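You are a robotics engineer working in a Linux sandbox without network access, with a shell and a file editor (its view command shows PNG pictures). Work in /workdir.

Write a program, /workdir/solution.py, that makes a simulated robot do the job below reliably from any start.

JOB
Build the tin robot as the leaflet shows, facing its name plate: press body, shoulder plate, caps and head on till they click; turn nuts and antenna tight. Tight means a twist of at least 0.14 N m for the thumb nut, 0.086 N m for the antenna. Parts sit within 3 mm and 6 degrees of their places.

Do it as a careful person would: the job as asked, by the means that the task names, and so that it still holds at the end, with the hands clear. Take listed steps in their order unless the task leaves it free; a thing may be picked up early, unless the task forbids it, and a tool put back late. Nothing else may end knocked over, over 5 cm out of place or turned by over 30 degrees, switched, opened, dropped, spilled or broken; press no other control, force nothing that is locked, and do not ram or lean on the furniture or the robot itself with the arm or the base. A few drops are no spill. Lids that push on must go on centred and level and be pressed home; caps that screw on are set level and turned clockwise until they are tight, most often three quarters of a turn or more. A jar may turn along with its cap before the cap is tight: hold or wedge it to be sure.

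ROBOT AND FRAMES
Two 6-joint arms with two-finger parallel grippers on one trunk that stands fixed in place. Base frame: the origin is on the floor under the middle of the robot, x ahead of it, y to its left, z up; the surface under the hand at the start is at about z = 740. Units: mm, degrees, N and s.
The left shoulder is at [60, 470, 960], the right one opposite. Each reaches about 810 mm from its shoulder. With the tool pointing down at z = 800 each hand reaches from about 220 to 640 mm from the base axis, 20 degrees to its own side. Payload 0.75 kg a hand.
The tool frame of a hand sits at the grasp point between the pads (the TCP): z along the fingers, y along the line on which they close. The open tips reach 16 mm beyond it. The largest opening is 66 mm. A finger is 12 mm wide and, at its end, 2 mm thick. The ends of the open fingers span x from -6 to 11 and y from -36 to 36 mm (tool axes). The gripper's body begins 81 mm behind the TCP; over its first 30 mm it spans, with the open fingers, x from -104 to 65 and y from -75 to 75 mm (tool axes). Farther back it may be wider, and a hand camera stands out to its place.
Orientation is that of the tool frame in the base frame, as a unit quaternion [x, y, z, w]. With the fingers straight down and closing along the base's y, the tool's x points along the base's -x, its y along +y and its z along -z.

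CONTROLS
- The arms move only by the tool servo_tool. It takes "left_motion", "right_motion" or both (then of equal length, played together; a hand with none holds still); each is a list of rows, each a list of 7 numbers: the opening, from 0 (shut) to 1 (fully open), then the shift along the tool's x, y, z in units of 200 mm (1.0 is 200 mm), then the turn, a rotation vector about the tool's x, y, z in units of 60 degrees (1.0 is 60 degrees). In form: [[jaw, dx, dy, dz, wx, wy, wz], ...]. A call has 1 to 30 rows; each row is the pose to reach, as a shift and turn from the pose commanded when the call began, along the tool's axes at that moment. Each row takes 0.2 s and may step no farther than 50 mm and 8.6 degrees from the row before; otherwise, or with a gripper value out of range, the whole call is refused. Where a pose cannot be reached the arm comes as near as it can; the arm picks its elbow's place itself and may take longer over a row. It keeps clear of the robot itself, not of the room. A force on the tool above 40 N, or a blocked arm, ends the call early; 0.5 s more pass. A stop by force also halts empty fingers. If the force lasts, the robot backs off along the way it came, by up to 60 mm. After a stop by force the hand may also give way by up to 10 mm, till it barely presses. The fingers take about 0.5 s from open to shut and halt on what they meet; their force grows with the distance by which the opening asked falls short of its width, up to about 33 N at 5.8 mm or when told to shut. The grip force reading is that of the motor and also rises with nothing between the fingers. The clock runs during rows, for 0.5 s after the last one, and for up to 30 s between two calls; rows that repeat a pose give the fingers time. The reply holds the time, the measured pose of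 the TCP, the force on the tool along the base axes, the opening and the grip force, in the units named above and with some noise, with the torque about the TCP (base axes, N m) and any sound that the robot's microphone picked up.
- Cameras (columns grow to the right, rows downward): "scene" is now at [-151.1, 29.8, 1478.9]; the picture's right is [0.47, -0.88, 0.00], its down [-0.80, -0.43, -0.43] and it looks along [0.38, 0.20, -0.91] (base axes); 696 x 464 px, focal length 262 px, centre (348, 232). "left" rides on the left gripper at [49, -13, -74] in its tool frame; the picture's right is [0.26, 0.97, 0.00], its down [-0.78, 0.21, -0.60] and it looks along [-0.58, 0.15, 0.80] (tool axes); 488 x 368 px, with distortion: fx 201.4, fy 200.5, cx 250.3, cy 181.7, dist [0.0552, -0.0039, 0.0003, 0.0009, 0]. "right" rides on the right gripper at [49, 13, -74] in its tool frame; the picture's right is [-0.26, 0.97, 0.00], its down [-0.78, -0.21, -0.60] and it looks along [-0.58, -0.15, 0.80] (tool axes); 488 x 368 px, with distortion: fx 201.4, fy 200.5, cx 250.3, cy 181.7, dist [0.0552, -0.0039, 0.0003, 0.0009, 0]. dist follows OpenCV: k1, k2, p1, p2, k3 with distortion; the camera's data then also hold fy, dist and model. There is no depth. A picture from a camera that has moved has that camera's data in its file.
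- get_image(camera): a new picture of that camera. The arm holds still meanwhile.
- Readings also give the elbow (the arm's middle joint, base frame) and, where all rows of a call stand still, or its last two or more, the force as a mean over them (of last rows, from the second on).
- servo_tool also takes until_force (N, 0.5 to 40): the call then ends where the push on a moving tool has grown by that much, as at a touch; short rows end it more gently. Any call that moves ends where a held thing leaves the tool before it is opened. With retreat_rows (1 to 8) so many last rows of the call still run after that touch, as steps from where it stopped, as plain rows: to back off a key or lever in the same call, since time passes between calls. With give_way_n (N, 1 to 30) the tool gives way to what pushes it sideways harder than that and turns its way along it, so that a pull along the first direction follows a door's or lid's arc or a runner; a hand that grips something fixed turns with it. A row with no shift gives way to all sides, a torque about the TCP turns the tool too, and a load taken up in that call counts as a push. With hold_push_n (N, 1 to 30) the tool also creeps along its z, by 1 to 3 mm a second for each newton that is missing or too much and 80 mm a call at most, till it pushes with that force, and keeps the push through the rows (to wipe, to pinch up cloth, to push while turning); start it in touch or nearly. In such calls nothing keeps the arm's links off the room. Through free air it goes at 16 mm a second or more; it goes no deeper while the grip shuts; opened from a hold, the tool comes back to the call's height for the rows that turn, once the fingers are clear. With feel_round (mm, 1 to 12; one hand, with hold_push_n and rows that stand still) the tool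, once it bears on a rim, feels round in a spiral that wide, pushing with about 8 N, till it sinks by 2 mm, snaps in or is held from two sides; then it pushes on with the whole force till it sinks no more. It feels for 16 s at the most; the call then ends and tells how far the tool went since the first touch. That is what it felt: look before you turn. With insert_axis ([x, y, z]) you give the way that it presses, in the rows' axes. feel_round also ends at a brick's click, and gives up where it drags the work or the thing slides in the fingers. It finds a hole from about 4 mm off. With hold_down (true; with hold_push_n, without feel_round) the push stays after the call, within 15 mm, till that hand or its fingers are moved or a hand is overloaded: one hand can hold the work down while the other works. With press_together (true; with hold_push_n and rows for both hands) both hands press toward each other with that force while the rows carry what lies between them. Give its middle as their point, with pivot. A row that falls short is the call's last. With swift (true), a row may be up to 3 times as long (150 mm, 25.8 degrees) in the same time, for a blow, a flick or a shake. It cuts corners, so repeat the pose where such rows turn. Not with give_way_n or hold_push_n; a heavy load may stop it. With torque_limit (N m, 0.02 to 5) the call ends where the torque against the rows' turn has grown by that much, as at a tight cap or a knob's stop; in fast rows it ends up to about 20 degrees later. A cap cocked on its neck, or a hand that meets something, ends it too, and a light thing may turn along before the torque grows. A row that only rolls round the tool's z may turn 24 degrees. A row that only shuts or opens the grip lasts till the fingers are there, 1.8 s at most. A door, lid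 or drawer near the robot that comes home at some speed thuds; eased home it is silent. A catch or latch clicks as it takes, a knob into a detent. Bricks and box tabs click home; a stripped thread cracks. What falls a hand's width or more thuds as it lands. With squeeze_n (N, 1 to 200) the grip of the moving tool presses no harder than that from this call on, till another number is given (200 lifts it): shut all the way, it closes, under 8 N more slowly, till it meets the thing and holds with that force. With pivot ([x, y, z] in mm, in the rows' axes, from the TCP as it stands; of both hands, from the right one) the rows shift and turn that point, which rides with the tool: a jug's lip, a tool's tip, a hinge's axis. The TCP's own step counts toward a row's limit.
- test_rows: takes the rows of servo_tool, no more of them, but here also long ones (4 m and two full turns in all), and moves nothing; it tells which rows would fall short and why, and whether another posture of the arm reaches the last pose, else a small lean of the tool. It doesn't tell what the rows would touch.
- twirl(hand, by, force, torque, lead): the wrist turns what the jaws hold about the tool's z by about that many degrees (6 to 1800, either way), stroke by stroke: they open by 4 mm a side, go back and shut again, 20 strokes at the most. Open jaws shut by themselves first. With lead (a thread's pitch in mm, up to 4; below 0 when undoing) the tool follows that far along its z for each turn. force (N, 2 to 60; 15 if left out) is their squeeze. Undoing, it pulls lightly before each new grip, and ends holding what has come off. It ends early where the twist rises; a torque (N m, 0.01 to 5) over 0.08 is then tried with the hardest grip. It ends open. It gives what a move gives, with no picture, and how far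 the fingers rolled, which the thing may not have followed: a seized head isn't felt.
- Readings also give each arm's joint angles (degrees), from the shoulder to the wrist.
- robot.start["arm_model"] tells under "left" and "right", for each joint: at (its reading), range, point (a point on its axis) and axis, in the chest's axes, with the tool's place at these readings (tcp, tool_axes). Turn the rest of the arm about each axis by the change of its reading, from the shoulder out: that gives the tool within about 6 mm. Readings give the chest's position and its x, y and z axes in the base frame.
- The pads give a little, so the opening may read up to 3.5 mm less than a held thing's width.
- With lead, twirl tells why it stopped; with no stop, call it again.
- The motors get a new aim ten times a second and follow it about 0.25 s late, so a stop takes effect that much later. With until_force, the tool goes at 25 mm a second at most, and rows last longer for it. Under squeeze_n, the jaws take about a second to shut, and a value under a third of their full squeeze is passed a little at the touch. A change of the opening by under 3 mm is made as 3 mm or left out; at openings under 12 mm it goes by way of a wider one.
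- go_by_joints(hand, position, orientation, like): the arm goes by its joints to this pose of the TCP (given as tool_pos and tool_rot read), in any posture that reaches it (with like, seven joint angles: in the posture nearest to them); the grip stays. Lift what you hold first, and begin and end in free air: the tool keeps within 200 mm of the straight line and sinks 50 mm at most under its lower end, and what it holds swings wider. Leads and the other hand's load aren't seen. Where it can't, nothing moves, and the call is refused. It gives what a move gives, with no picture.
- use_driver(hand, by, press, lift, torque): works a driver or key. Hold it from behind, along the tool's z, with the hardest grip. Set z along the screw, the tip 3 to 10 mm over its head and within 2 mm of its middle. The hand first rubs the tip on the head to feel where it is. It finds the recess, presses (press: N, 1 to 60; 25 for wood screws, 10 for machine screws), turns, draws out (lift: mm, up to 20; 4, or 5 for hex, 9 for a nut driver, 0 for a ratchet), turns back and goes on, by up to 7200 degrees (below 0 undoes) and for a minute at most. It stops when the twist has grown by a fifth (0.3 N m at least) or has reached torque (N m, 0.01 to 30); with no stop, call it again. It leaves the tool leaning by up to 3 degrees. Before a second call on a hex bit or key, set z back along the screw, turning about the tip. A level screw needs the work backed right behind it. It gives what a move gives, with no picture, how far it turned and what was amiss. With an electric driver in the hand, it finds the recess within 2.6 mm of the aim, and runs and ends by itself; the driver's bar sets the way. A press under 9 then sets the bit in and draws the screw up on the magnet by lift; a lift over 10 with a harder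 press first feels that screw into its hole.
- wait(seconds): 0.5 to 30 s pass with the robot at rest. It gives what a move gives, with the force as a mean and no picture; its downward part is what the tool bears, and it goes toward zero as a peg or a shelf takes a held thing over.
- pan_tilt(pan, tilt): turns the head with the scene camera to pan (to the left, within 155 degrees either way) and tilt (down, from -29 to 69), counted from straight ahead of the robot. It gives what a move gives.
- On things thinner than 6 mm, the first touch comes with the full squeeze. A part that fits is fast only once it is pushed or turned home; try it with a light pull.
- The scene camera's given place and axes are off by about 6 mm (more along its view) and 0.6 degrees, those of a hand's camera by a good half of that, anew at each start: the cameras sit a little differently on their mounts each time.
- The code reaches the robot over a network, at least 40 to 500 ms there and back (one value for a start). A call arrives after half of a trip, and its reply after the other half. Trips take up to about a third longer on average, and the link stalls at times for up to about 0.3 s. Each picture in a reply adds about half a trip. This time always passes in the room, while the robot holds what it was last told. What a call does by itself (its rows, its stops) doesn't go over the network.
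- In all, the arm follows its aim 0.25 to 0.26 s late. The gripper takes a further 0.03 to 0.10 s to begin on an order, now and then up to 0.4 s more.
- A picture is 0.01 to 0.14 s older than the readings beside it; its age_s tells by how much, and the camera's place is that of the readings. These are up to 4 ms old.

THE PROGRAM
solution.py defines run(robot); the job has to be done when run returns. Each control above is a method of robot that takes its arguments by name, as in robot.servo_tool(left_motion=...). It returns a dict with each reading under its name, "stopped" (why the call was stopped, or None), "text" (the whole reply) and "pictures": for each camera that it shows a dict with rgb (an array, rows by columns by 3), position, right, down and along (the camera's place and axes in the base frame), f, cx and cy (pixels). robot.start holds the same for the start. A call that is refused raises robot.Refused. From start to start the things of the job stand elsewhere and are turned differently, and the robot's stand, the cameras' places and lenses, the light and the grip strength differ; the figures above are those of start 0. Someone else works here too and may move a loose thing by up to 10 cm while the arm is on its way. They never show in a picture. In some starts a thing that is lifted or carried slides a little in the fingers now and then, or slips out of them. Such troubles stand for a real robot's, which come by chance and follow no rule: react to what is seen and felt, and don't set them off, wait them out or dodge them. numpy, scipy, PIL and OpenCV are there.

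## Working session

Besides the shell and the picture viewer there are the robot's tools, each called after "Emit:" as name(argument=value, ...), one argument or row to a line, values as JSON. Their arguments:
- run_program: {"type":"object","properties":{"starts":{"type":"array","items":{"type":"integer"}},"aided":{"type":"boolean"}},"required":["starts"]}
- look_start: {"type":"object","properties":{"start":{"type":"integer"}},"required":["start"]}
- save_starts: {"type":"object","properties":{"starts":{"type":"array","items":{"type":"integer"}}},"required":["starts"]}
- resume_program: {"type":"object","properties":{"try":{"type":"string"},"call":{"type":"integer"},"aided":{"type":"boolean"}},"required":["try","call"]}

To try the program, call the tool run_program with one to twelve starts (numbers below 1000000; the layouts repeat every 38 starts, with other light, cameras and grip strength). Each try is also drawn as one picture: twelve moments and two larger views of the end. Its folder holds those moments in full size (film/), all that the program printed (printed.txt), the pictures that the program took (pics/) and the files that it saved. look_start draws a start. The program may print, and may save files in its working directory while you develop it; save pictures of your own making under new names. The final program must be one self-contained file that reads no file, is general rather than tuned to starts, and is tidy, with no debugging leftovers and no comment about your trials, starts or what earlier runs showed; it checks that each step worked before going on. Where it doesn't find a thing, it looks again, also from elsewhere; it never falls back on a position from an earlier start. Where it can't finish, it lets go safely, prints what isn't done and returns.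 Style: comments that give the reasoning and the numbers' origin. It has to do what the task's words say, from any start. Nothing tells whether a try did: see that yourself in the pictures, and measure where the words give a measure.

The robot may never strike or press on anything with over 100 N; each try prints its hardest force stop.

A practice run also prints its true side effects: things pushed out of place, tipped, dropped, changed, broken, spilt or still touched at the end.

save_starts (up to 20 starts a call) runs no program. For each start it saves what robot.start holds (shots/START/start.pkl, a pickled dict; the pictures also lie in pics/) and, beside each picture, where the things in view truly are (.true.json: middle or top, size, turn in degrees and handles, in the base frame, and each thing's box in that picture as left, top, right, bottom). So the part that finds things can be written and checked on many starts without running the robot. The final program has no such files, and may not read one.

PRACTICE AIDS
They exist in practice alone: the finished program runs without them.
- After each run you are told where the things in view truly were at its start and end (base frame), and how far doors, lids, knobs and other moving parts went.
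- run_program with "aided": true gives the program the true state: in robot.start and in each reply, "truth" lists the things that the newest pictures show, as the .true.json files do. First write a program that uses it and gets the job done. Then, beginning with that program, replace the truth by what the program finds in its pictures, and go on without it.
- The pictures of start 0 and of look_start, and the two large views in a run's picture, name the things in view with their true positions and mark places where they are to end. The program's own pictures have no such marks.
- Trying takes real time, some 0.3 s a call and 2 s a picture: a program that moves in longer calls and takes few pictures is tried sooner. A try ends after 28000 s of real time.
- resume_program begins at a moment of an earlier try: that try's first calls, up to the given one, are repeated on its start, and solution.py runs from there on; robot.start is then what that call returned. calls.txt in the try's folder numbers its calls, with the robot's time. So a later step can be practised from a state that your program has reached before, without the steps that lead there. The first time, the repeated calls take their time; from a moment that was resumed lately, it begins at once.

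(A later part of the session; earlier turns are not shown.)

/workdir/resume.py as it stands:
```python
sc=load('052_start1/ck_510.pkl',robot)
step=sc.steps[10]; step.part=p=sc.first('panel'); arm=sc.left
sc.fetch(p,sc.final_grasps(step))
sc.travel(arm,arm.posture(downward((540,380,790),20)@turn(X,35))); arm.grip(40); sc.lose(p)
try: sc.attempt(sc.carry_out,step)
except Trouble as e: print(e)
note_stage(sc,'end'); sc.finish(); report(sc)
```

View /workdir/v/m.png

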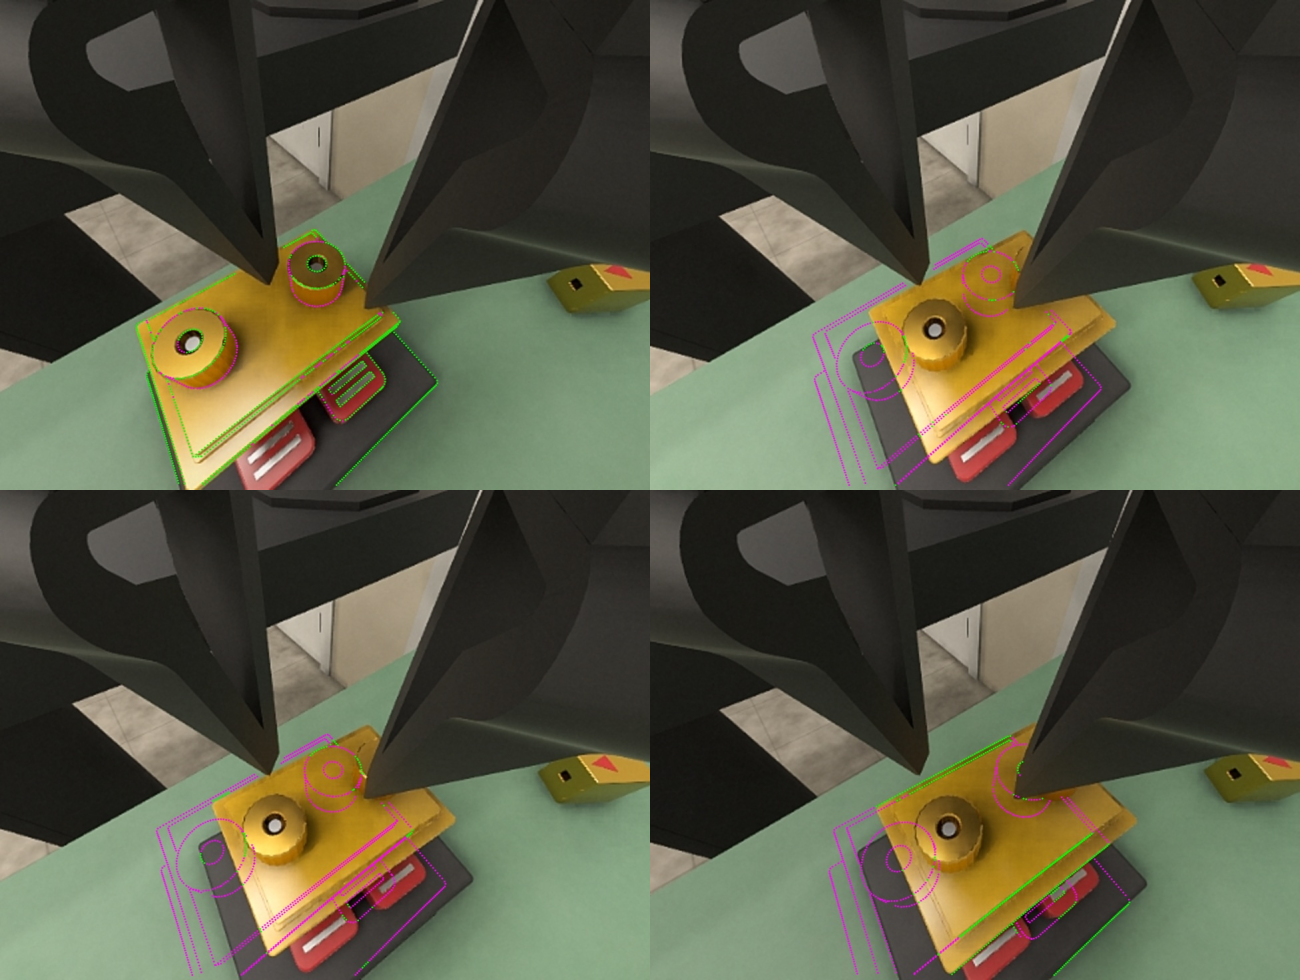

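```bash
cd /workdir; awk '$1>=455 && $1<=490' runs/059_start21/out.txt | grep -v " fit " | cut -c1-170; echo; grep -E " site| drag| move |shadow|found (rack|stand)|hunch" runs/059_start1003/out.txt | cut -c1-150; python - <<'E'
import re,glob,numpy as np
R=[]
for d in sorted(glob.glob('/workdir/runs/05[469]*')):
    for l in open(d+'/out.txt'):
        m=re.match(r'(\d+) +fit (\w+) (.*) jump',l)
        if not m: continue
        P=re.findall(r'(\w+) ([\d.]+)/(\d+)',m.group(3))
        if len(P)<2 or not any(p[0] in('stand','body','shoulder','hip','head') for p in P[1:]+P[:1]): continue
        Q=P[1:] if P[0][0]!='stand' else P
        n=sum(int(p[2]) for p in Q)
        if n>=30 and any(k in [p[0] for p in P] for k in('stand','body','hip')) : R.append((sum(float(p[1])*int(p[2]) for p in Q)/n,d[-11:],m.group(1),n,l))
R=[r for r in R if not(r[1]=='059_start13' and int(r[2])>446)]
print(len(R),np.percentile([r[0] for r in R],[0.2,1,5,50]).round(2))
for r in sorted(R)[:8]: print(r[1],r[4].strip()[:150])
E
```

```text
455   in hand [-8.11  0.19  2.5   0.19  5.59  0.32] 55.40
455   lined up 21.09 [4.34 0.75 0.   0.66 1.98 0.21] [0.23 0.47 0.23 0.37 0.18 0.16]
458   in hand [-8.12  0.31  2.39  0.3   5.57  0.29] 55.40
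458   lined up 12.20 [ 1.39  1.53  0.    0.49  0.28 -0.26] [0.23 0.47 0.23 0.37 0.17 0.16]
459   peck depth 2.0 push 4.4 [ 0.28  0.51  0.   -0.11 -0.14 -0.09] [0. 0. 0.]
460   twice depth 3.8 push 8.2
461   slid -0.50 2.59 [ 1.85  0.71  0.   -0.05 -0.39 -0.2 ] 9.09
463   in hand [-10.83   0.47   3.05   0.43   7.88   0.23] 55.40
463   in place 3.02 [ 0.34  1.72  0.    0.21  1.9  -0.2 ]
464   press 14 1.81 [ 0.73  0.76  0.    0.41 -0.15 -0.21] [ 0.   0.6 15.1]
465   press 21 1.79 [ 0.85  0.81  0.    0.35 -0.39 -0.22] [-0.8  1.4 14. ]
466   press 28 1.69 [ 0.69  0.89  0.    0.33 -0.29 -0.21] [-0.7  1.2 19.5]
467   press 35 0.67 [ 0.01  2.27  0.    0.41 -0.16 -0.08] [ 0.8  0.8 21.5]
468   press 42 0.37 [-0.14  2.67  0.    0.52 -0.12 -0.07] [ 1.8 -0.2 24.3]
469   press 49 -15.21 [-8.66  8.38  0.    1.16  2.27 -0.17] [ 6.4 -1.5 14.6]
470   press 56 -15.21 [-8.57  8.43  0.    1.16  2.26 -0.17] [ 6.7 -1.1 17.3]
471 CHECKPOINT TROUBLE the body does not click real 1688
477   set down miss [-0.5  -1.3   1.   -0.15 -0.07  0.13] [-0.1  0.8  0.1]
480 move body left [ 0.  0. 62.] 180 0 0 [470.4 433.8 776. ] False
486   grasp miss [ 0.75 -0.54 -0.03  0.05 -0.03 -0.01] [1.3 0.9 1.5] [ 0.16  0.03  0.21  0.06 -0.19 -0.08]
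489   in hand [-1.12 -0.21  0.39 -0.25  0.28  0.05] 55.40
489 CHECKPOINT held body real 1739

14   found rack [519.02 179.12 753.3 ] [0. 0. 1.] -88.48
16   found stand [525.73  22.37 791.25] [-0.  0.  1.] 9.37
38 site [360. 270.] [531.74  27.47]
38 move foot left [0. 0. 9.] 0 0 0 [377.23 144.45 748.45] [560. 330. 740.]
50 move hip left [0.  0.  9.8] 0 0 0 [394.47 344.49 745.51] [545. 450. 740.]
61 move motor left [ 0.  0. 30.] 0 0 0 [399.23 225.25 757.06] [484.92 359.96 740.  ]
73 move ring right [0. 0. 6.] 120 -10 0 [534.71 -80.03 745.36] [305.  60. 740.]
85 drag [-107.02  151.03    0.  ] 90 -30 0.43
97   found stand [408.85 163.67 791.27] [0. 0. 1.] -29.48
97 site [408.87 163.67] [408.87 163.67]
1352 [0.45 0.57 0.68 0.76]
/054_start1 1009     fit l head 0.55/93 body 0.00/0 shoulder 0.58/91 arm 0.27/63 arm 0.23/2 ring 0.00/0 crown 0.34/29 antenna 0.26/82 jump 5.8
059_start21 432     fit l body 0.78/239 hip 0.25/42 stand 0.59/50 foot 0.00/0 foot 0.00/0 leg 0.00/0 leg 0.00/0 nut 0.00/0 nut 0.00/0 jump 3.1
/054_start1 958     fit l head 0.52/97 body 0.27/2 shoulder 0.80/91 arm 0.31/64 arm 0.15/1 ring 0.00/0 crown 0.21/35 antenna 0.25/73 jump 4.1
/054_start1 1077     fit l head 0.49/97 body 0.00/0 shoulder 0.74/92 arm 0.33/67 arm 0.39/5 ring 0.00/0 crown 0.33/31 antenna 0.27/74 jump 4.7
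/054_start1 1026     fit l head 0.48/100 body 0.00/0 shoulder 0.75/91 arm 0.30/62 arm 0.11/1 ring 0.00/0 crown 0.18/33 antenna 0.33/60 jump 4.0
/054_start1 975     fit l head 0.49/97 body 0.00/0 shoulder 0.73/90 arm 0.35/62 arm 0.25/3 ring 0.00/0 crown 0.38/30 antenna 0.31/79 jump 5.2
/054_start1 992     fit l head 0.59/98 body 0.00/0 shoulder 0.73/95 arm 0.26/66 arm 0.28/3 ring 0.00/0 crown 0.48/32 antenna 0.36/84 jump 6.9
/054_start1 1060     fit l head 0.41/97 body 0.00/0 shoulder 0.83/92 arm 0.39/65 arm 0.08/1 ring 0.00/0 crown 0.13/33 antenna 0.29/69 jump 2.3
```

```bash
cd /workdir && ls && wc -l src/*.py && cat solution.py && cat xp.py | head -80 && cat e4.py
```

```text
__pycache__
dev.py
devsol.py
dimfit.py
dims.pkl
dry.py
e1.py
e2.py
e3.py
e4.py
ed.py
fin.py
final.py
hv.py
lay
lib0.py
make.py
models.py
mont.py
o.sh
old
pics
rebuild.py
res_0.pkl
res_2.pkl
resume.py
runs
shots
show.py
sm.sh
solution.py
src
src_bak1
src_bak2
src_bak3
src_bak4
start0
t.py
t2.py
t3.py
t4.py
t5.py
t6.py
t7.py
topview.py
v
xp.py
   221 src/a_geom.py
   128 src/b_parts.py
   361 src/c_vision.py
   111 src/d_kin.py
   220 src/e_arm.py
   276 src/f_scene.py
   402 src/g_find.py
   385 src/h_handle.py
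   522 src/i_build.py
   137 src/j_job.py
  2763 total
import sys; sys.path.insert(0,'/workdir')
from xp import *
def run(robot):
    if robot.start['time_s']>1:
        exec(open('/workdir/resume.py').read(),dict(globals(),robot=Rec(robot))); return
    sc=Job(Rec(robot)); n=int(os.getcwd().split('start')[-1])
    if 1000<=n<2000:
        exec(open('/workdir/e4.py').read(),globals())
        K=['leg','cap','motor','foot','crown','arm','head','nut','antenna','hip','body','ring','shoulder']; k=(n*7)%13
        droptest(sc,(K[k:]+K[:k])*2,n)
    else: sc.run()
    note_stage(sc,'end'); report(sc)
# helpers for experiments
import dev
from dev import *
import pickle as _p
class G: n=0; t0=time.time(); quiet=False
def note(*a):
    if not G.quiet: open('out.txt','a').write('%d '%G.n+' '.join('%.2f'%x if isinstance(x,float) else str(x) for x in a)+'\n')
def note_joints(arm):
    if G.quiet: return
    import re
    T,ax,pt=arm.linkage.frames(arm.q); M=np.array(eval(re.search(arm.side+r'_ft_torque: (\[.*?\])',arm.text).group(1)))
    tau=np.cross(ax,T[:3,3]-pt)@arm.force/1000+ax@M
    open('joints.txt','a').write(' '.join('%.3f'%x for x in np.r_[G.n,arm.side=='left',arm.sure,arm.q,arm.aim,arm.lean,tau])+'\n')
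def note_fit(sc,viewers,views,parts,found,seen,jump):
    if G.quiet: return
    note('    fit',''.join(v.side[0] for v in viewers),' '.join('%s %.2f/%d'%(p.kind,found[p],seen[p]) for p in parts),'jump %.1f'%jump)
    for v,S in zip(viewers,views): cv2.imwrite('ov_%04d%s.jpg'%(G.n,v.side[0]),overlay(S,2,False))
def note_drafts(view,blob,best):
    note('    blob',len(blob),view.ground(blob.mean(0),12)[0][:2].round(),' | '.join('%s %s %d g%d q%.2f l%d'%(d.part.kind,'xyz'[np.abs(d.rest[2,:3]).argmax()]+'+-'[int(d.rest[2,:3].sum()<0)],heading((d.P@inv(d.rest))[:3,0]),d.gain,d.quality,d.lead) for d in sorted(best,key=lambda d:-d.lead)[:3]))
def note_error(e):
    if not isinstance(e,Trouble):
        import traceback; note('EXCEPTION',traceback.format_exc())
def note_view(sc,arm,point):
    if not G.quiet: sc.truth=sc.robot.truth; save(sc,'view',point)
def note_stage(sc,tag):
    if G.quiet: return
    sc.truth=sc.robot.truth; save(sc,tag)
    k=tag.split()[-1]
    if sc.truth and tag.startswith('done'):
        for cam in ('left',): 
            note('   truth',[(np.round(to_step(inv(truth_pose(st)[1])@truth_pose(t)[1]),1).tolist()) for st in sc.truth if st['name']=='robot stand' for t in sc.truth if NAME.get(t['name'])==k and t['foot_top_z'][0]>750])
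def report(sc):
    seen={}
    def grab(cam):
        sc.robot.get_image(camera=cam)
        for t in sc.robot.truth or []: seen[t['name'],tuple(np.round(t['centre']))]=t
    grab('scene'); st=sc.built('stand')
    for arm,yaw,z in ((sc.left,0,200),(sc.right,0,200)):
        p=st.T[:3,3]+z*Z; f=heading(p-arm.linkage.shoulder)
        for pitch,d in product((45,30,60),(200,240,280)):
            q=arm.posture(sc.aimed(arm,p,downward(p,f+yaw,pitch),d,(0,-.5)))
            if q is not None and sc.gaps(arm,arm.balls(q),sc.obstacles()).min()>15:
                sc.travel(arm,q,66); grab(arm.side); sc.park(arm); break
    json.dump(list(seen.values()),open('final.json','w'))
for _k in ('note_error','note_stage','note','note_joints','note_fit','note_drafts','note_view'): setattr(dev,_k,globals()[_k])
class Rec:
    "wraps the robot: counts calls and logs"
    def __init__(s,robot,n0=0): s.r=robot; s.start=robot.start; s.Refused=robot.Refused; G.n=n0; s.truth=robot.start.get('truth'); s.log=open('log.txt','a'); s.last=robot.start
    def __getattr__(s,k):
        f=getattr(s.r,k)
        def call(**kw):
            t0=time.time()
            try: r=f(**kw)
            except s.Refused as e:
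                note('REFUSED',k,e); raise
            G.n+=1; s.last=r
            if r.get('truth'): s.truth=r['truth']
            if G.n<8 and r.get('truth') and kw.get('camera')=='scene': json.dump(r['truth'],open('/workdir/lay/%d.json'%(int(os.getcwd().split('start')[-1])%38),'w'))
            t=r['text']; s.log.write('#%d %s %s real %.1f\n%s\n'%(G.n,k,{a:(b if 'motion' not in a else len(b)) for a,b in kw.items()},time.time()-t0,t if k!='get_image' else '')); s.log.flush()
            extra=[l for l in t.split('\n') if l and k!='get_image' and not l.startswith(('time_s','left_','right_','chest','head pan','left joints allow','right joints allow'))]
            if extra: note('  >>',k,' | '.join(extra)[:400])
            return r
        return call
class _P(_p.Pickler):
    def persistent_id(s,o):
        if isinstance(o,Rec): return 'robot'
        if o is Finder.UNKNOWN: return 'unknown'
        if isinstance(o,Shape):
            for k,v in SHAPES.items():
                if o is v: return 'shape:'+k
        if isinstance(o,Grip):
            for k,v in GRIPS.items():
                if o in v: return 'grip:%s:%d'%(k,v.index(o))
class _U(_p.Unpickler):
    def persistent_load(s,i): return s.robot if i=='robot' else Finder.UNKNOWN if i=='unknown' else SHAPES[i[6:]] if i[0]=='s' else GRIPS[i.split(':')[1]][int(i.split(':')[2])]
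def save(obj,tag='',point=None):
    obj.point=point
    for a in obj.arms: a.picture.maps={}
    _P(open('ck_%d.pkl'%G.n,'wb')).dump((G.n,obj)); note('CHECKPOINT',tag,'real %.0f'%(time.time()-G.t0))
def load(path,robot=None):
# drop test: run with the kinds given by the start number
def droptest(sc,kinds,seed):
    rng=np.random.default_rng(seed); t0=time.time()
    sc.attempt(sc.set_up)
    for k in kinds:
        if time.time()-t0>2700: break
        step=next(s for s in sc.steps if s.kind==k)
        try:
            def get():
                step.part=sc.choose(step); sc.fetch(step.part,sc.final_grasps(step))
            if not any(p.kind==k for p in sc.parts): continue
            sc.TRIES=3; sc.attempt(get); p=step.part; arm=sc.left
            for t in range(30):
                spot=sc.spots(p,arm,sc.obstacles())[rng.integers(6)]
                q=arm.posture(downward((*spot,740+rng.uniform(70,170)),heading(np.r_[spot,0]-arm.linkage.shoulder)+rng.uniform(-90,90),rng.uniform(-40,40))@turn(X,rng.uniform(-30,30)))
                if q is not None and sc.gaps(arm,np.r_[arm.balls(q),moved(arm.tool.at(q)[0],sc.load(arm))],sc.obstacles()).min()>12: break
            sc.travel(arm,q); arm.grip(66); h=arm.T[2,3]-740; sc.robot.wait(seconds=2); sc.lose(p); sc.park(arm); sc.robot.get_image(camera='scene')
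            tt=[t for t in sc.robot.truth if NAME.get(t['name'])==k]
            note('DROP',k,'h %.0f'%h,spot,[(t['centre'],t['yaw'],t['tilt']) for t in tt]); n0=G.n
            def again():
                sc.take_stock([]); 
                if p not in sc.parts: sc.take_stock([p])
                if p not in sc.parts: raise Trouble('not found')
                note('  believed',k,p.centre,p.T[2,:3]); sc.fetch(p,sc.final_grasps(step))
            sc.attempt(again)
            tt=[t for t in sc.robot.truth if NAME.get(t['name'])==k and t['centre'][2]>770]
            note('RECOVERED',k,'calls',G.n-n0,'believed yaw %.0f'%heading(p.T[:3,0]),[(t['centre'],t['yaw'],t['tilt']) for t in tt])
            sc.put_away(arm)
        except Trouble as e:
            note('FAILED',k,e)
            try: sc.recover(True)
            except Trouble as e: note('FAILED recover',e)
            for p in sc.missing():
                if p.kind==k:
                    sc.kit.remove(p); tt=[t for t in sc.robot.truth if NAME.get(t['name'])==k]
                    for t in tt:
                        if not any(np.linalg.norm(o.centre-t['centre'])<15 for o in sc.parts): sc.fixtures.append((shift(*t['centre'][:2],740),Shape(rod(2*p.shape.radius,0,t['foot_top_z'][1]-740,BLACK))))
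                    break
```

```bash
cd /workdir && cat src/i_build.py
```

```text
# ---------------------------------------------------------------------------
# Building: the left hand puts each part on while the right hand's camera watches from the side.
# ---------------------------------------------------------------------------

class Step:
    """One part's place in its host's frame. It goes in along `way`; `gates` are the distances
    from its place at which a hole has to meet a pin."""

    def __init__(self, kind, host, seat, gates, finish=None, stop=0.0, torque=0.0, way=-Z):
        self.kind, self.host, self.seat, self.gates = kind, host, shift(*seat), gates
        self.finish, self.stop, self.way, self.torque = finish, stop, way, torque
        self.part, self.spin, self.done = None, 0, False


# The leaflet's order. The places follow from the parts' sizes: each rests on the one before.
STEPS = (
    [('foot', 'stand', (s * 22, -5.6, 15.5), (84.5, 73, 8.5)) for s in BOTH]
    + [('leg', 'stand', (s * 22, 6, 31.5), (68.5, 57)) for s in BOTH]
    + [('hip', 'stand', (0, 6, 77.5), (22.5, 11))]
    + [('nut', 'stand', (s * 22, 6, 88.5), (11.5,), 'screw', 6.2, 0.14) for s in BOTH]
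    + [('body', 'hip', (0, 0, 5), (6.5,), 'press', 1),
       ('motor', 'body', (0, 3.8, 29), (43, 16.4)),
       ('key', 'body', (58, 3.8, 47.3), (36.7, 14.7), None, 0, 0, -X),
       ('panel', 'body', (0, -21.6, 30), (42, 35), None, 19),
       ('shoulder', 'body', (0, 0, 65.8), (6.2,), 'press')]
    + [('arm', 'shoulder', (s * 52, 0, 11.8), (23.6, 15.8)) for s in BOTH]
    + [('cap', 'shoulder', (s * 52, 0, 27.6), (7.8,), 'press') for s in BOTH]
    + [('ring', 'shoulder', (0, 0, 11.8), (21, 9.3)),
       ('head', 'shoulder', (0, 0, 22.8), (10,), 'press'),
       ('crown', 'head', (0, 0, 37.6), (17.6,)),
       ('antenna', 'head', (0, 0, 47.8), (7.4,), 'screw', 4, 0.086)])


class Swollen:
    """A shape with 10 mm to spare round it."""

    def __init__(self, shape):
        self.shape = shape

    def gaps(self, points, radii):
        return self.shape.gaps(points, radii + 10)


class Builder(Handler):
    HOVER = 7.0

    def __init__(self, robot):
        super().__init__(robot)
        self.steps = [Step(*step) for step in STEPS]

    def built(self, kind):
        return next(part for part in self.kit if part.kind == kind and part.built)

    def corridor(self, start, end):
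        """The room that the stand sweeps, turning as it may, with 10 mm to spare; and the hand's room at its end."""
        sweep = Shape(rod(186, 0, 100, BLACK))
        return [(shift(*point, TABLE_Z), sweep) for point in np.linspace(start, end, 2 + int(np.linalg.norm(end - start) / 40))]

    def within(self, part, shapes):
        balls = moved(part.T, part.shape.balls)
        return any(shape.gaps(apply(inv(T), balls[:, :3]), balls[:, 3]).min() < 0 for T, shape in shapes)

    def choose_site(self):
        """Where to build. Twirling needs an upright hand, which reaches 560 mm at the antenna's height."""
        here = self.built('stand').T[:2, 3]
        grid = np.stack(np.meshgrid(np.arange(280, 600, 10.0), np.arange(-50, 350, 10.0)), -1).reshape(-1, 2)
        grid = np.r_[[here], grid]
        left, right = (np.linalg.norm(grid - arm.linkage.shoulder[:2], axis=1) for arm in self.arms)
        length = np.linalg.norm(grid - here, axis=1)
        costs = (0.02 * np.maximum(left - 460, 0) + 0.02 * np.maximum(right - 780, 0) + 0.003 * length + (length > 0)
                 + 100 * ((left > 515) | (left < 340) | (right > 860)))
        # The key goes in from 115 mm to the side, where the hand must still be able to lean either way.
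        key = np.linalg.norm(grid + 115 * self.built('stand').T[:2, 0] - self.left.linkage.shoulder[:2], axis=1)
        costs += 0.04 * np.maximum(key - 515, 0)
        # The right hand passes its parts over at the table's front edge, midway between the arms: that has to stay free.
        front = -self.table[np.argmin(self.table[:, 0]), 2] / self.table[:, 0].min()
        costs += 0.06 * np.maximum(220 - np.linalg.norm(grid - [max(front + 60, 300), 0], axis=1), 0)
        costs += 100 * (self.beyond_table(grid) > -90) * (length > 0)
        way = here + np.linspace(0, 1, 12)[:, None, None] * (grid - here)
        for part in self.parts:
            if part.host is None and not part.built:
                gaps = cdist(way.reshape(-1, 2), apply(part.T, part.shape.balls[:, :3])[:, :2]).min(1).reshape(12, -1)
                costs += (20 if part.kind == 'rack' else 1) * (gaps.min(0) < 100) * (length > 0)
                costs += (2 if part.kind == 'rack' else 0.3) * ramp(gaps[-1], 170, 100)
        for T, shape in self.fixtures:
            P = apply(inv(T), np.c_[grid, np.full(len(grid), TABLE_Z + 10)])
            costs += 0.2 * (30 - shape.gaps(P, np.full(len(P), 150.0)))
        return grid[np.argmin(costs)]

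    def drag_stand(self, site):
        """The stand outweighs the hand's payload, so it is slid by the foot of its leading rod."""
        arm, stand = self.left, self.built('stand')
        way = np.r_[site - stand.T[:2, 3], 0]
        ahead = max(GRIPS['stand'], key=lambda grip: stand.T[:3, :3] @ grip.centre @ way)

        def aslant(grasp):
            return abs(np.cross(stand.T[:3, :3] @ grasp.across, unit(way))[2])

        others = self.obstacles([stand])
        holds = list(islice(self.holds(arm, stand, stand.T, others, [
            g for g in grasps('stand') if g.grip is ahead and abs(g.tilt) >= 20]), 120))
        holds.sort(key=lambda hold: hold[0] - 0.8 * min(abs(hold[1].tilt), 30) + 60 * aslant(hold[1]))
        for share, (_, grasp) in product((1, 0.7, 0.4), holds):
            # A pull along the pads makes the rod creep out of them within some 110 mm; a pull across them doesn't.
            pull = way * min(share, 80 / (aslant(grasp) * np.linalg.norm(way) + 1))
            if all(self.room(arm, stand, shift(*(pull * t)) @ stand.T, grasp, others) for t in (1, 0.5)):
                note('drag', pull, grasp.spin, grasp.tilt, aslant(grasp))
                if self.close_on(arm, stand, grasp):
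                    start = arm.T
                    arm.glide(shift(*pull) @ start, step=10)
                    self.lay(stand, shift(*((arm.T - start)[:3, 3] * [1, 1, 0])) @ stand.T, 8, 15)
                    arm.grip(grasp.gape)
                    arm.glide(arm.T @ shift(0, 0, -self.BACK), raised(arm.T @ shift(0, 0, -self.BACK), 45))
                    self.travel(arm, self.viewpoint(arm, stand.centre, (0, 25, -25), (0, 12, 25)), Arm.FULL)
                    self.sight(arm, stand, 24)
                return
        raise Trouble('the left hand can not get at the stand')

    def survey_stand(self):
        """Views of the stand from several sides place it, and teach both arms their true poses near it."""
        stand = self.built('stand')
        for arm in self.arms:
            facing = heading(stand.centre - arm.linkage.shoulder)
            views = [(0, 10, 260), (-70, 0, 210), (70, 0, 210), (0, 0, 170)] if arm is self.left else [(0, 35, 260), (-45, 45, 230), (45, 45, 230)]
            for yaw, pitch, distance in views:
                q = arm.posture(self.aimed(arm, stand.centre, downward(stand.centre, facing + yaw, pitch), distance))
                if q is not None and self.gaps(arm, arm.balls(q), self.obstacles(), ()).min() > 15:
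                    self.travel(arm, q, Arm.FULL)
                    self.sight(arm, stand, 24)
            self.park(arm)

    def prepare_site(self):
        stand = self.built('stand')
        for _ in range(6):
            site = self.choose_site()
            note('site', site, stand.T[:2, 3])
            if np.linalg.norm(site - stand.T[:2, 3]) < 25:
                break
            corridor = self.corridor(stand.T[:2, 3], site)
            for part in self.loose():
                if self.within(part, corridor):
                    self.fetch(part, self.upright_grasps(part), corridor)
            self.drag_stand(site)
        self.survey_stand()
        self.clear_shadow()

    def clear_shadow(self):
        """Moves away the parts that no hand could get at once the robot has grown beside them."""
        stand, fixtures = self.built('stand'), self.fixtures
        places, robot = {'stand': stand.T}, []
        for step in self.steps:
            places[step.kind] = places[step.host] @ step.seat
            for part in self.loose():
                if part.kind == step.kind:
                    finals, others = self.upright_grasps(part), self.loose()
                    try:
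                        self.fixtures = fixtures + robot
                        shadowed = self.next_move(part, finals, (), others) is None
                    finally:
                        self.fixtures = fixtures
                    if shadowed:
                        note('shadowed', part.kind, part.centre)
                        self.fetch(part, finals, [(stand.T, Shape(rod(300, 0, 250, BLACK)))])
            robot.append((places[step.kind], Swollen(SHAPES[step.kind])))

    def goal(self, step, distance=0.0, spin=0.0):
        """The pose that the step's part is to have, this far before its place."""
        return self.built(step.host).T @ shift(*(-step.way * distance)) @ step.seat @ turn(Z, spin)

    def stroke(self, step, H, grip, spin, spare):
        """How good it is to put the part on with the tool at H in its frame; None if it can't be done.

        A plan keeps some degrees and millimetres to `spare`, since the part will sit a little otherwise in the hand."""
        arm, way, stop = self.left, [], step.stop + grip.short
        for distance in (step.gates[0] + 20, step.gates[0], (step.gates[0] + stop) / 2, stop):
            way.append(arm.posture(self.goal(step, distance, spin) @ H, way[-1] if way else None, spare))
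            if way[-1] is None:
                return None
        balls = np.concatenate([arm.balls(q, grip.width + 6) for q in way])
        gap = self.gaps(arm, balls, self.obstacles([step.part]), ()).min()
        if gap < spare - 4.5:
            return None
        # The other camera sees most when it looks between the fingers; a twirl needs the wrist's roll both ways.
        side = (self.goal(step, 0, spin) @ H)[:3, 0] @ unit((self.goal(step)[:3, 3] - self.right.linkage.shoulder) * [1, 1, 0])
        return 2 * min(gap, 8) + 8 * abs(side) - abs(way[0][5]) / (6 if step.finish == 'screw' else 20), way[0]

    def best_spin(self, step, H, grip, spare):
        options = [(self.stroke(step, H, grip, spin, spare), spin) for spin in range(0, 360, REPEAT.get(step.kind, 360))]
        return max(((found[0], spin) for found, spin in options if found), default=(0, None))[1]

    def final_grasps(self, step):
        @cache
        def serves(grip, spin, tilt):
            return self.best_spin(step, Grasp(grip, spin, tilt).H, grip, 3.5) is not None

        steepest = 30 if step.kind in RACKED else 0
        return [g for g in grasps(step.kind) if g.grip.final and abs(g.tilt) <= steepest + 20 * g.grip.flat
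                and serves(g.grip, g.spin % REPEAT.get(step.kind, 360), g.tilt)]

    def tool_at(self, step, distance, offset=np.zeros(6)):
        """The tool's pose that holds the part this far before its place, off by a small step in the host's axes."""
        goal = self.goal(step, distance)
        return goal @ from_step(offset) @ turn(Z, step.spin) @ inv(step.part.T) @ self.left.T

    def whereabouts(self, step):
        """How far the part is before its place, and its step from the line that it should go along."""
        error = to_step(inv(self.goal(step)) @ step.part.T @ turn(Z, -step.spin))
        distance = -error[:3] @ step.way
        error[:3] += distance * step.way
        return distance, error

    def push(self, step):
        return -self.left.force @ self.goal(step)[:3, :3] @ step.way

    def neighbours(self, step):
        """What is measured along with the step's part: its host first."""
        host = self.built(step.host)
        return [host] + [part for part in self.parts if part.built and part is not host and part is not step.part
                         and np.linalg.norm(part.centre - self.goal(step)[:3, 3]) < part.shape.radius + 45]

    def line_up(self, step, viewers, distance):
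        """Holds the part still, this far before its place, and measures it and the host with both cameras."""
        arm = self.left
        for _ in range(3):
            self.gauge(viewers, step.part, self.neighbours(step))
            now, error = self.whereabouts(step)
            note('  lined up', now, error, np.sqrt(np.diag(self.belief.doubt([Back(link) for link in self.built(step.host).chain[::-1]] + step.part.chain))))
            if np.linalg.norm(error[:3]) < 2.5 and np.linalg.norm(error[3:]) < 2 and abs(now - distance) < 4:
                return
            arm.land(self.tool_at(step, distance + 8), self.tool_at(step, distance), 2)

    def peck(self, step, gate, offset):
        """Tries the gate straight on. A part that is blocked stays at the gate and presses with some 9 N."""
        self.left.land(self.tool_at(step, gate + 5, offset), self.tool_at(step, gate - 4.2, offset), 1.6, free=False)
        distance, error = self.whereabouts(step)
        note('  peck depth %.1f push %.1f' % (gate - distance, self.push(step)), error, offset[:3])
        if 0.5 < gate - distance < 2.3:
            # It is on a chamfer or in a tight hole, and gets twice the push.
            self.left.glide(self.tool_at(step, gate - 8, offset), step=2)
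            note('  twice depth %.1f push %.1f' % (gate - self.whereabouts(step)[0], self.push(step)))
        return self.whereabouts(step)[0] < gate - 2.3, error[:3]

    def enter(self, step, gate, viewers):
        """Gets the hole onto its pin. A blocked peck makes the spots round it less likely; the next goes to the likeliest.

        The cameras are right to some 0.5 mm, seldom worse than 2 mm, and a landing scatters by 0.6 mm."""
        across = np.array([axis for axis in np.eye(3) if not axis @ step.way])
        spots = self.lead[:3] + np.array(list(product(np.linspace(-3, 3, 25), repeat=2))) @ across

        def near(points):
            return np.exp(-cdist(points, spots, 'sqeuclidean') / 2 / 0.6 ** 2)

        odds, drift = (1.5 + cdist([self.lead[:3]], spots, 'sqeuclidean')[0]) ** -2.5, np.zeros(3)
        for count in range(1, 25):
            self.lead[:3] = spots[np.argmax(near(spots) @ odds)]
            through, spot = self.peck(step, gate, self.lead - np.r_[drift, 0, 0, 0])
            if through:
                return
            odds *= 1 - 0.7 * near([spot])[0]
            drift += 0.3 * np.clip(spot - self.lead[:3], -1.5, 1.5)
            if count % 6 == 0:
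                # The pecks may have shifted the part in the fingers.
                self.left.glide(self.tool_at(step, gate + 4), step=4)
                self.gauge(viewers, step.part, self.neighbours(step))
        raise Trouble('the %s does not go in' % step.kind)

    def slide(self, step, distance):
        arm = self.left
        arm.glide(self.tool_at(step, distance, self.lead), step=4)
        note('  slid', distance, *self.whereabouts(step), self.push(step))

    def present(self, part):
        """The hand that holds a flat part sees it edge on, so the other camera is shown its face."""
        arm, spot = self.left, self.built('stand').T[:3, 3] + 215 * Z
        facing = heading(spot - self.right.linkage.shoulder)
        postures = [arm.posture(downward(spot, facing + yaw)) for yaw in (-75, -105, 75, 105)]
        self.travel(arm, min((q for q in postures if q is not None), key=lambda q: abs(q[5])))
        if self.watch(self.right, part.centre, [part]):
            self.belief.loosen(part.guess, [1, 0, 2, 0, 3, 0])
            self.gauge([self.right], part, enough=0.8)

    def approach(self, step):
        """Brings the held part before its first gate, and the right camera beside it."""
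        arm, part = self.left, step.part
        if part.kind in RACKED and not arm.grasp.grip.flat:
            self.present(part)
        H = inv(part.T) @ arm.T
        spin = self.best_spin(step, H, arm.grasp.grip, 0.5)
        if spin is None:
            raise Trouble('the %s can not go on as it is held' % part.kind)
        step.spin, gate = spin, step.gates[0]
        self.travel(arm, self.stroke(step, H, arm.grasp.grip, step.spin, 0.5)[1])
        self.gauge([arm], part, self.neighbours(step))
        arm.land(self.tool_at(step, gate + 16), self.tool_at(step, gate + self.HOVER), 2)
        postures = [arm.posture(self.tool_at(step, d), None, 0.5) for d in (gate / 2, step.stop, gate + 25)]
        point = apply(self.goal(step, 0.7 * gate), part.shape.centre * [1, 1, 0])
        watched = self.watch(self.right, point, [part, self.built(step.host)], [q for q in postures if q is not None])
        return [arm] + [self.right] * watched

    def feed(self, step, viewers):
        for gate in step.gates:
            if self.whereabouts(step)[0] > gate + 8:
                self.slide(step, gate + 4)
            if not (step.kind == 'motor' and gate == step.gates[-1] and self.tuck_motor(step)):
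                self.enter(step, gate, viewers)
        self.slide(step, step.stop + self.left.grasp.grip.short - 1.5)

    def corner_first(self, step, slope):
        """Returns a function for the tool's pose with the part tilted onto one of its front corners.

        That corner is the one which leaves the arm the most room; x counts toward its side."""
        def poses(side):
            corner = shift(side * step.part.shape.high[0], step.part.shape.low[1])
            return lambda distance, x, y, share: self.tool_at(step, distance, to_step(
                shift(side * x, y) @ corner @ turn(Y, side * share * slope[1]) @ turn(X, share * slope[0]) @ inv(corner)))

        return min(map(poses, BOTH), key=lambda at: at(step.gates[0], 0, 0, 1)[2, 2]
                   + 9 * (self.left.posture(at(step.gates[0], 0, 0, 1.2)) is None))

    def tuck_motor(self, step):
        """The motor's pocket is square-edged and narrower than a landing's scatter. So a corner of the motor dips
        3 mm into it and slides to the pocket's corner, whose walls guide the rest. Returns whether it went in."""
        arm, gate, at = self.left, step.gates[-1], self.corner_first(step, (7, 5))
        for _ in range(3):
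            arm.land(at(gate + 5, -3, 3, 1), at(gate - 3.5, -3, 3, 1), 2, free=False)
            note('  tuck', *self.whereabouts(step), arm.force)
            arm.glide(at(gate - 4, 3, -3, 1), at(gate - 5, 3, -3, 0), at(gate - 9, 1, -1, 0), step=1.5)
            note('  tuck', *self.whereabouts(step), arm.force)
            if self.whereabouts(step)[0] < gate - 3:
                return True
        return False

    def tuck_panel(self, step):
        """The panel's slot leaves it 0.5 mm each way, and a corner that catches would swing it in the fingers.

        So one corner goes in first, leaning on the front wall and then on the slot's end, which guide the rest."""
        arm, (wall, slot), at = self.left, step.gates, self.corner_first(step, (0, 12))
        arm.land(at(wall + 8, -4, 1.5, 1), at(slot + 3.5, -4, 1.5, 1), 2, free=False)
        note('  tuck', *self.whereabouts(step), arm.force)
        arm.glide(at(slot + 3.5, -4, -1.8, 1), at(slot - 5, -4, -1.5, 1), step=1.5)
        note('  tuck', *self.whereabouts(step), arm.force)
        arm.glide(at(slot - 5, 1.5, -1.2, 0.75), at(slot - 5, 2.2, -1, 0), at(slot - 10, 1, -0.5, 0), at(step.stop, 0, 0, 0), step=1.5)
        note('  tuck', *self.whereabouts(step), arm.force)

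    def put_on(self, step):
        """Brings the part onto its pins, and checks with both cameras that it has not just slid in the fingers."""
        arm, part = self.left, step.part
        viewers = self.approach(step)
        for _ in range(3):
            self.line_up(step, viewers, step.gates[0] + self.HOVER)
            self.lead = np.zeros(6)
            if part.kind == 'panel':
                self.tuck_panel(step)
            else:
                self.feed(step, viewers)
            self.belief.loosen(part.guess, [0.5, 0, 1.5, 0, 3, 0])
            self.gauge(viewers, part, self.neighbours(step))
            distance, error = self.whereabouts(step)
            note('  in place', distance, error)
            enough = step.gates[-1] - 3 if step.finish == 'press' else step.stop + arm.grasp.grip.short + 2.5
            # Of a key that is in, only half of its round wing shows, which tells its angle poorly.
            if distance < enough and np.linalg.norm(error[:3]) < 3 and np.linalg.norm(error[3:]) < (20 if part.kind == 'key' else 6):
                return viewers
            self.draw_out(step)
        raise Trouble('the %s stops %.0f mm short of its place' % (part.kind, distance))

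    def draw_out(self, step):
        way = self.goal(step)[:3, :3] @ step.way
        length = step.gates[0] + self.HOVER + 5 - self.whereabouts(step)[0]
        self.left.glide(shift(*(-way * length)) @ self.left.T, step=6)

    def seat(self, step, spread, distance=0.0):
        """From now on the step's part counts as a piece of the robot."""
        self.put(step.part, self.built(step.host), shift(*(-step.way * distance)) @ step.seat, spread)
        step.part.built, step.spin = True, 0

    def leave(self, step):
        """Lets go of the part in its place."""
        arm, grip = self.left, self.left.grasp.grip
        self.seat(step, [0.7, 0.7, 1.5, 0.7, 0.7, 2.5], grip.short)
        self.let_go(arm, grip.width + (5 if grip.short else 10), max(step.gates[0] - 20, 0) + 35)

    def locate(self, step, viewers):
        """Measures the part where it sits, or else higher up on its pins. Returns False if it is seen at neither."""
        part, others = step.part, self.neighbours(step)
        self.belief.loosen(self.built('stand').guess, [0.5, 0.5, 0, 0, 0, 0.4])
        for viewer in viewers:
            viewer.shoot()
        start, before, results = self.belief.save(), self.whereabouts(step)[0], []
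        for distance in [before, *np.arange(0, step.gates[0] + 4, 4)]:
            self.belief.restore(start)
            if results:
                self.belief.loosen(part.guess, [1, 1, 2, 2, 2, 4])
                part.guess.move([*step.way * (before - distance), 0, 0, 0])
            results.append((self.fit(viewers, [part] + others, (8, 4, 2))[part], self.belief.save()))
            if results[-1][0] > 0.6 or len(results) == 1 and part in self.hidden:
                self.belief.restore(results[-1][1])
                note('placed', step.kind, results[-1][0], *self.whereabouts(step))
                return True
        found, best = max(results, key=lambda result: result[0] + 0.08 * (result is results[0]))
        self.belief.restore(best)
        note('placed', step.kind, found, *self.whereabouts(step))
        return found > FOUND

    def misfit(self, step):
        """How far the part is off its place, as a share of the 3 mm and 6 degrees that the job allows.

        The head's and the arms' play adds to that of the plate and the hip under them, so it counts for more."""
        distance, error = self.whereabouts(step)
        error[5] *= 1.4 if step.kind in SWINGING else REPEAT.get(step.kind) != ROUND
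        return max(math.hypot(distance, *error[:3]) / 3, np.linalg.norm(error[3:]) / 6)

    def hover(self, step):
        """Brings the open hand over a part that sits on the robot. Returns False if there is no room to grip it."""
        arm, part = self.left, step.part
        steepest = 50 if step.kind in SWINGING else 20 * (step.kind in RACKED)
        options = [Grasp(g.grip, g.spin, g.tilt, room=10) for g in grasps(part.kind)
                   if abs(g.tilt) <= steepest and not g.skew and (g.grip.final or step.kind == 'arm')]
        for _, grasp in self.best_holds(arm, part, self.obstacles([part, part.host]), options):
            self.park(self.right)
            self.travel(arm, arm.posture(part.T @ grasp.H @ shift(0, 0, -self.BACK), None, 0.5), Arm.FULL)
            arm.grasp = grasp
            return True
        return False

    def take_hold(self, step):
        T = step.part.T @ self.left.grasp.H
        self.left.land(T @ shift(0, 0, -30), T, 4, self.left.grasp.gape)

    def nudge(self, step, excess):
        """Grips the part and moves it to its place, and farther by a share `excess`, as the fingers and the pile give."""
        arm, part = self.left, step.part
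        self.take_hold(step)
        arm.grip(0)
        distance, error = self.whereabouts(step)
        error[5] *= REPEAT.get(step.kind) != ROUND
        arm.glide(self.tool_at(step, -1.5, -error * [0, 0, 0, 0, 0, excess]), step=2)
        note('  nudged', step.kind, distance, error, arm.force)
        self.seat(step, [0.7, 0.7, 1.5, 1, 1, 3])
        self.let_go(arm, arm.grasp.gape, self.BACK)

    def verify(self, step, viewers):
        """Sees to it that a part that was let go sits in its place. Returns False if it isn't there at all."""
        if viewers and self.locate(step, viewers) and self.misfit(step) < 0.6:
            return True
        if not self.hover(step):
            return self.locate(step, [self.left])
        for excess in (0.5, 1.2, 2, None):
            if not self.locate(step, [self.left]):
                return False
            if self.misfit(step) < 0.6 or excess is None:
                break
            self.nudge(step, excess)
        if self.misfit(step) > 1:
            print('The %s could not be set quite in its place.' % step.kind)
        return True

    def screw(self, step):
        """Runs the part down its thread in strokes of the wrist, then tightens it by the torque that is read."""
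        arm, part, stand = self.left, step.part, self.built('stand')
        width, sense, slipped = arm.grasp.grip.width, arm.linkage.sign, False
        arm.grip(width + 14)
        self.park(self.right)
        for _ in range(18):
            if not arm.sure:
                arm.regain_aim()
            arm.roll(-165 - sense * arm.aim[5], 23.5)
            # A stroke may rock the stand along by some millimetres, so it is measured anew.
            self.belief.loosen(stand.guess, [2, 2, 0, 0, 0, 1.5])
            self.belief.loosen(part.guess, [0, 0, 1, 0, 0, 0])
            self.look([arm], self.neighbours(step) + [part], reaches=(8, 4, 2), search=16)
            # With the fingertips where its bottom began, the pads hold the part all the way down its thread.
            # The wrist's axis is near the pads' edge; if the part has slipped off there, it is taken by their middle.
            axis = self.goal(step)
            ahead = unit(np.cross(arm.T[:3, 1], -axis[:3, 2]))
            T = pose(apply(axis, [0, 0, step.stop + 16.2]), np.c_[ahead, np.cross(ahead, axis[:3, 2]), -axis[:3, 2]])
            T = T @ shift(-2.5 * slipped)
            arm.land(raised(T, 6), T, 2, free=False)
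            arm.lean = np.zeros(6)
            # This squeeze holds twice the torque that ends a stroke, and slips before it harms the thread.
            arm.play([arm.command(arm.posture(T, None, 0.5), arm.lean)] * 3, 0, squeeze_n=round(380 / width))
            # A stop comes 0.25 s late, so the strokes are slower on the last two turns.
            by, rate = (300, 16) if self.whereabouts(step)[0] > 1.8 else (270, 9)
            stopped = slipped or arm.roll(by, rate, torque_limit=0.08)
            note('  stroke', self.whereabouts(step)[0], arm.T[:3, 3] - T[:3, 3], arm.opening, arm.q[5], arm.twist, stopped)
            if stopped and self.tighten(step):
                self.let_go(arm, width + 14, 40)
                return
            slipped = arm.opening < width - 3.5
            arm.grip(width + 14)
        raise Trouble('the %s does not get tight' % step.kind)

    def tighten(self, step):
        """The wrist's own friction reads as up to 0.08 N m, and the reading scatters by 0.03 N m."""
        arm, twists = self.left, []
        least = arm.grasp.grip.width - 3.5
        if arm.opening > least:
            arm.grip(0, squeeze_n=200)
        while arm.opening > least:
            if len(twists) > 1 and np.mean(twists[-2:]) > step.torque + 0.12:
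                return True
            if len(twists) == 9 or abs(arm.aim[5]) > 170:
                break
            arm.roll(3, 1.5)
            twists.append(arm.twist)
            note('  twist', arm.twist, arm.q[5], arm.aim[5], arm.opening)
        return False

    def press(self, step):
        """Push fits take up to 25 N; the push stays under the 40 N at which the robot stops by itself."""
        arm = self.left
        way = self.goal(step)[:3, :3] @ step.way
        rest = arm.command(arm.posture(self.tool_at(step, 0, self.lead), None, 0.5), arm.lean)
        for force in range(14, 60, 7):
            if not arm.clicks and self.push(step) < 31:
                arm.play([rest + arm.bend(way * force)] * 2)
                note('  press', force, *self.whereabouts(step), arm.force)
        arm.play([rest])
        if not arm.clicks:
            raise Trouble('the %s does not click' % step.kind)
```

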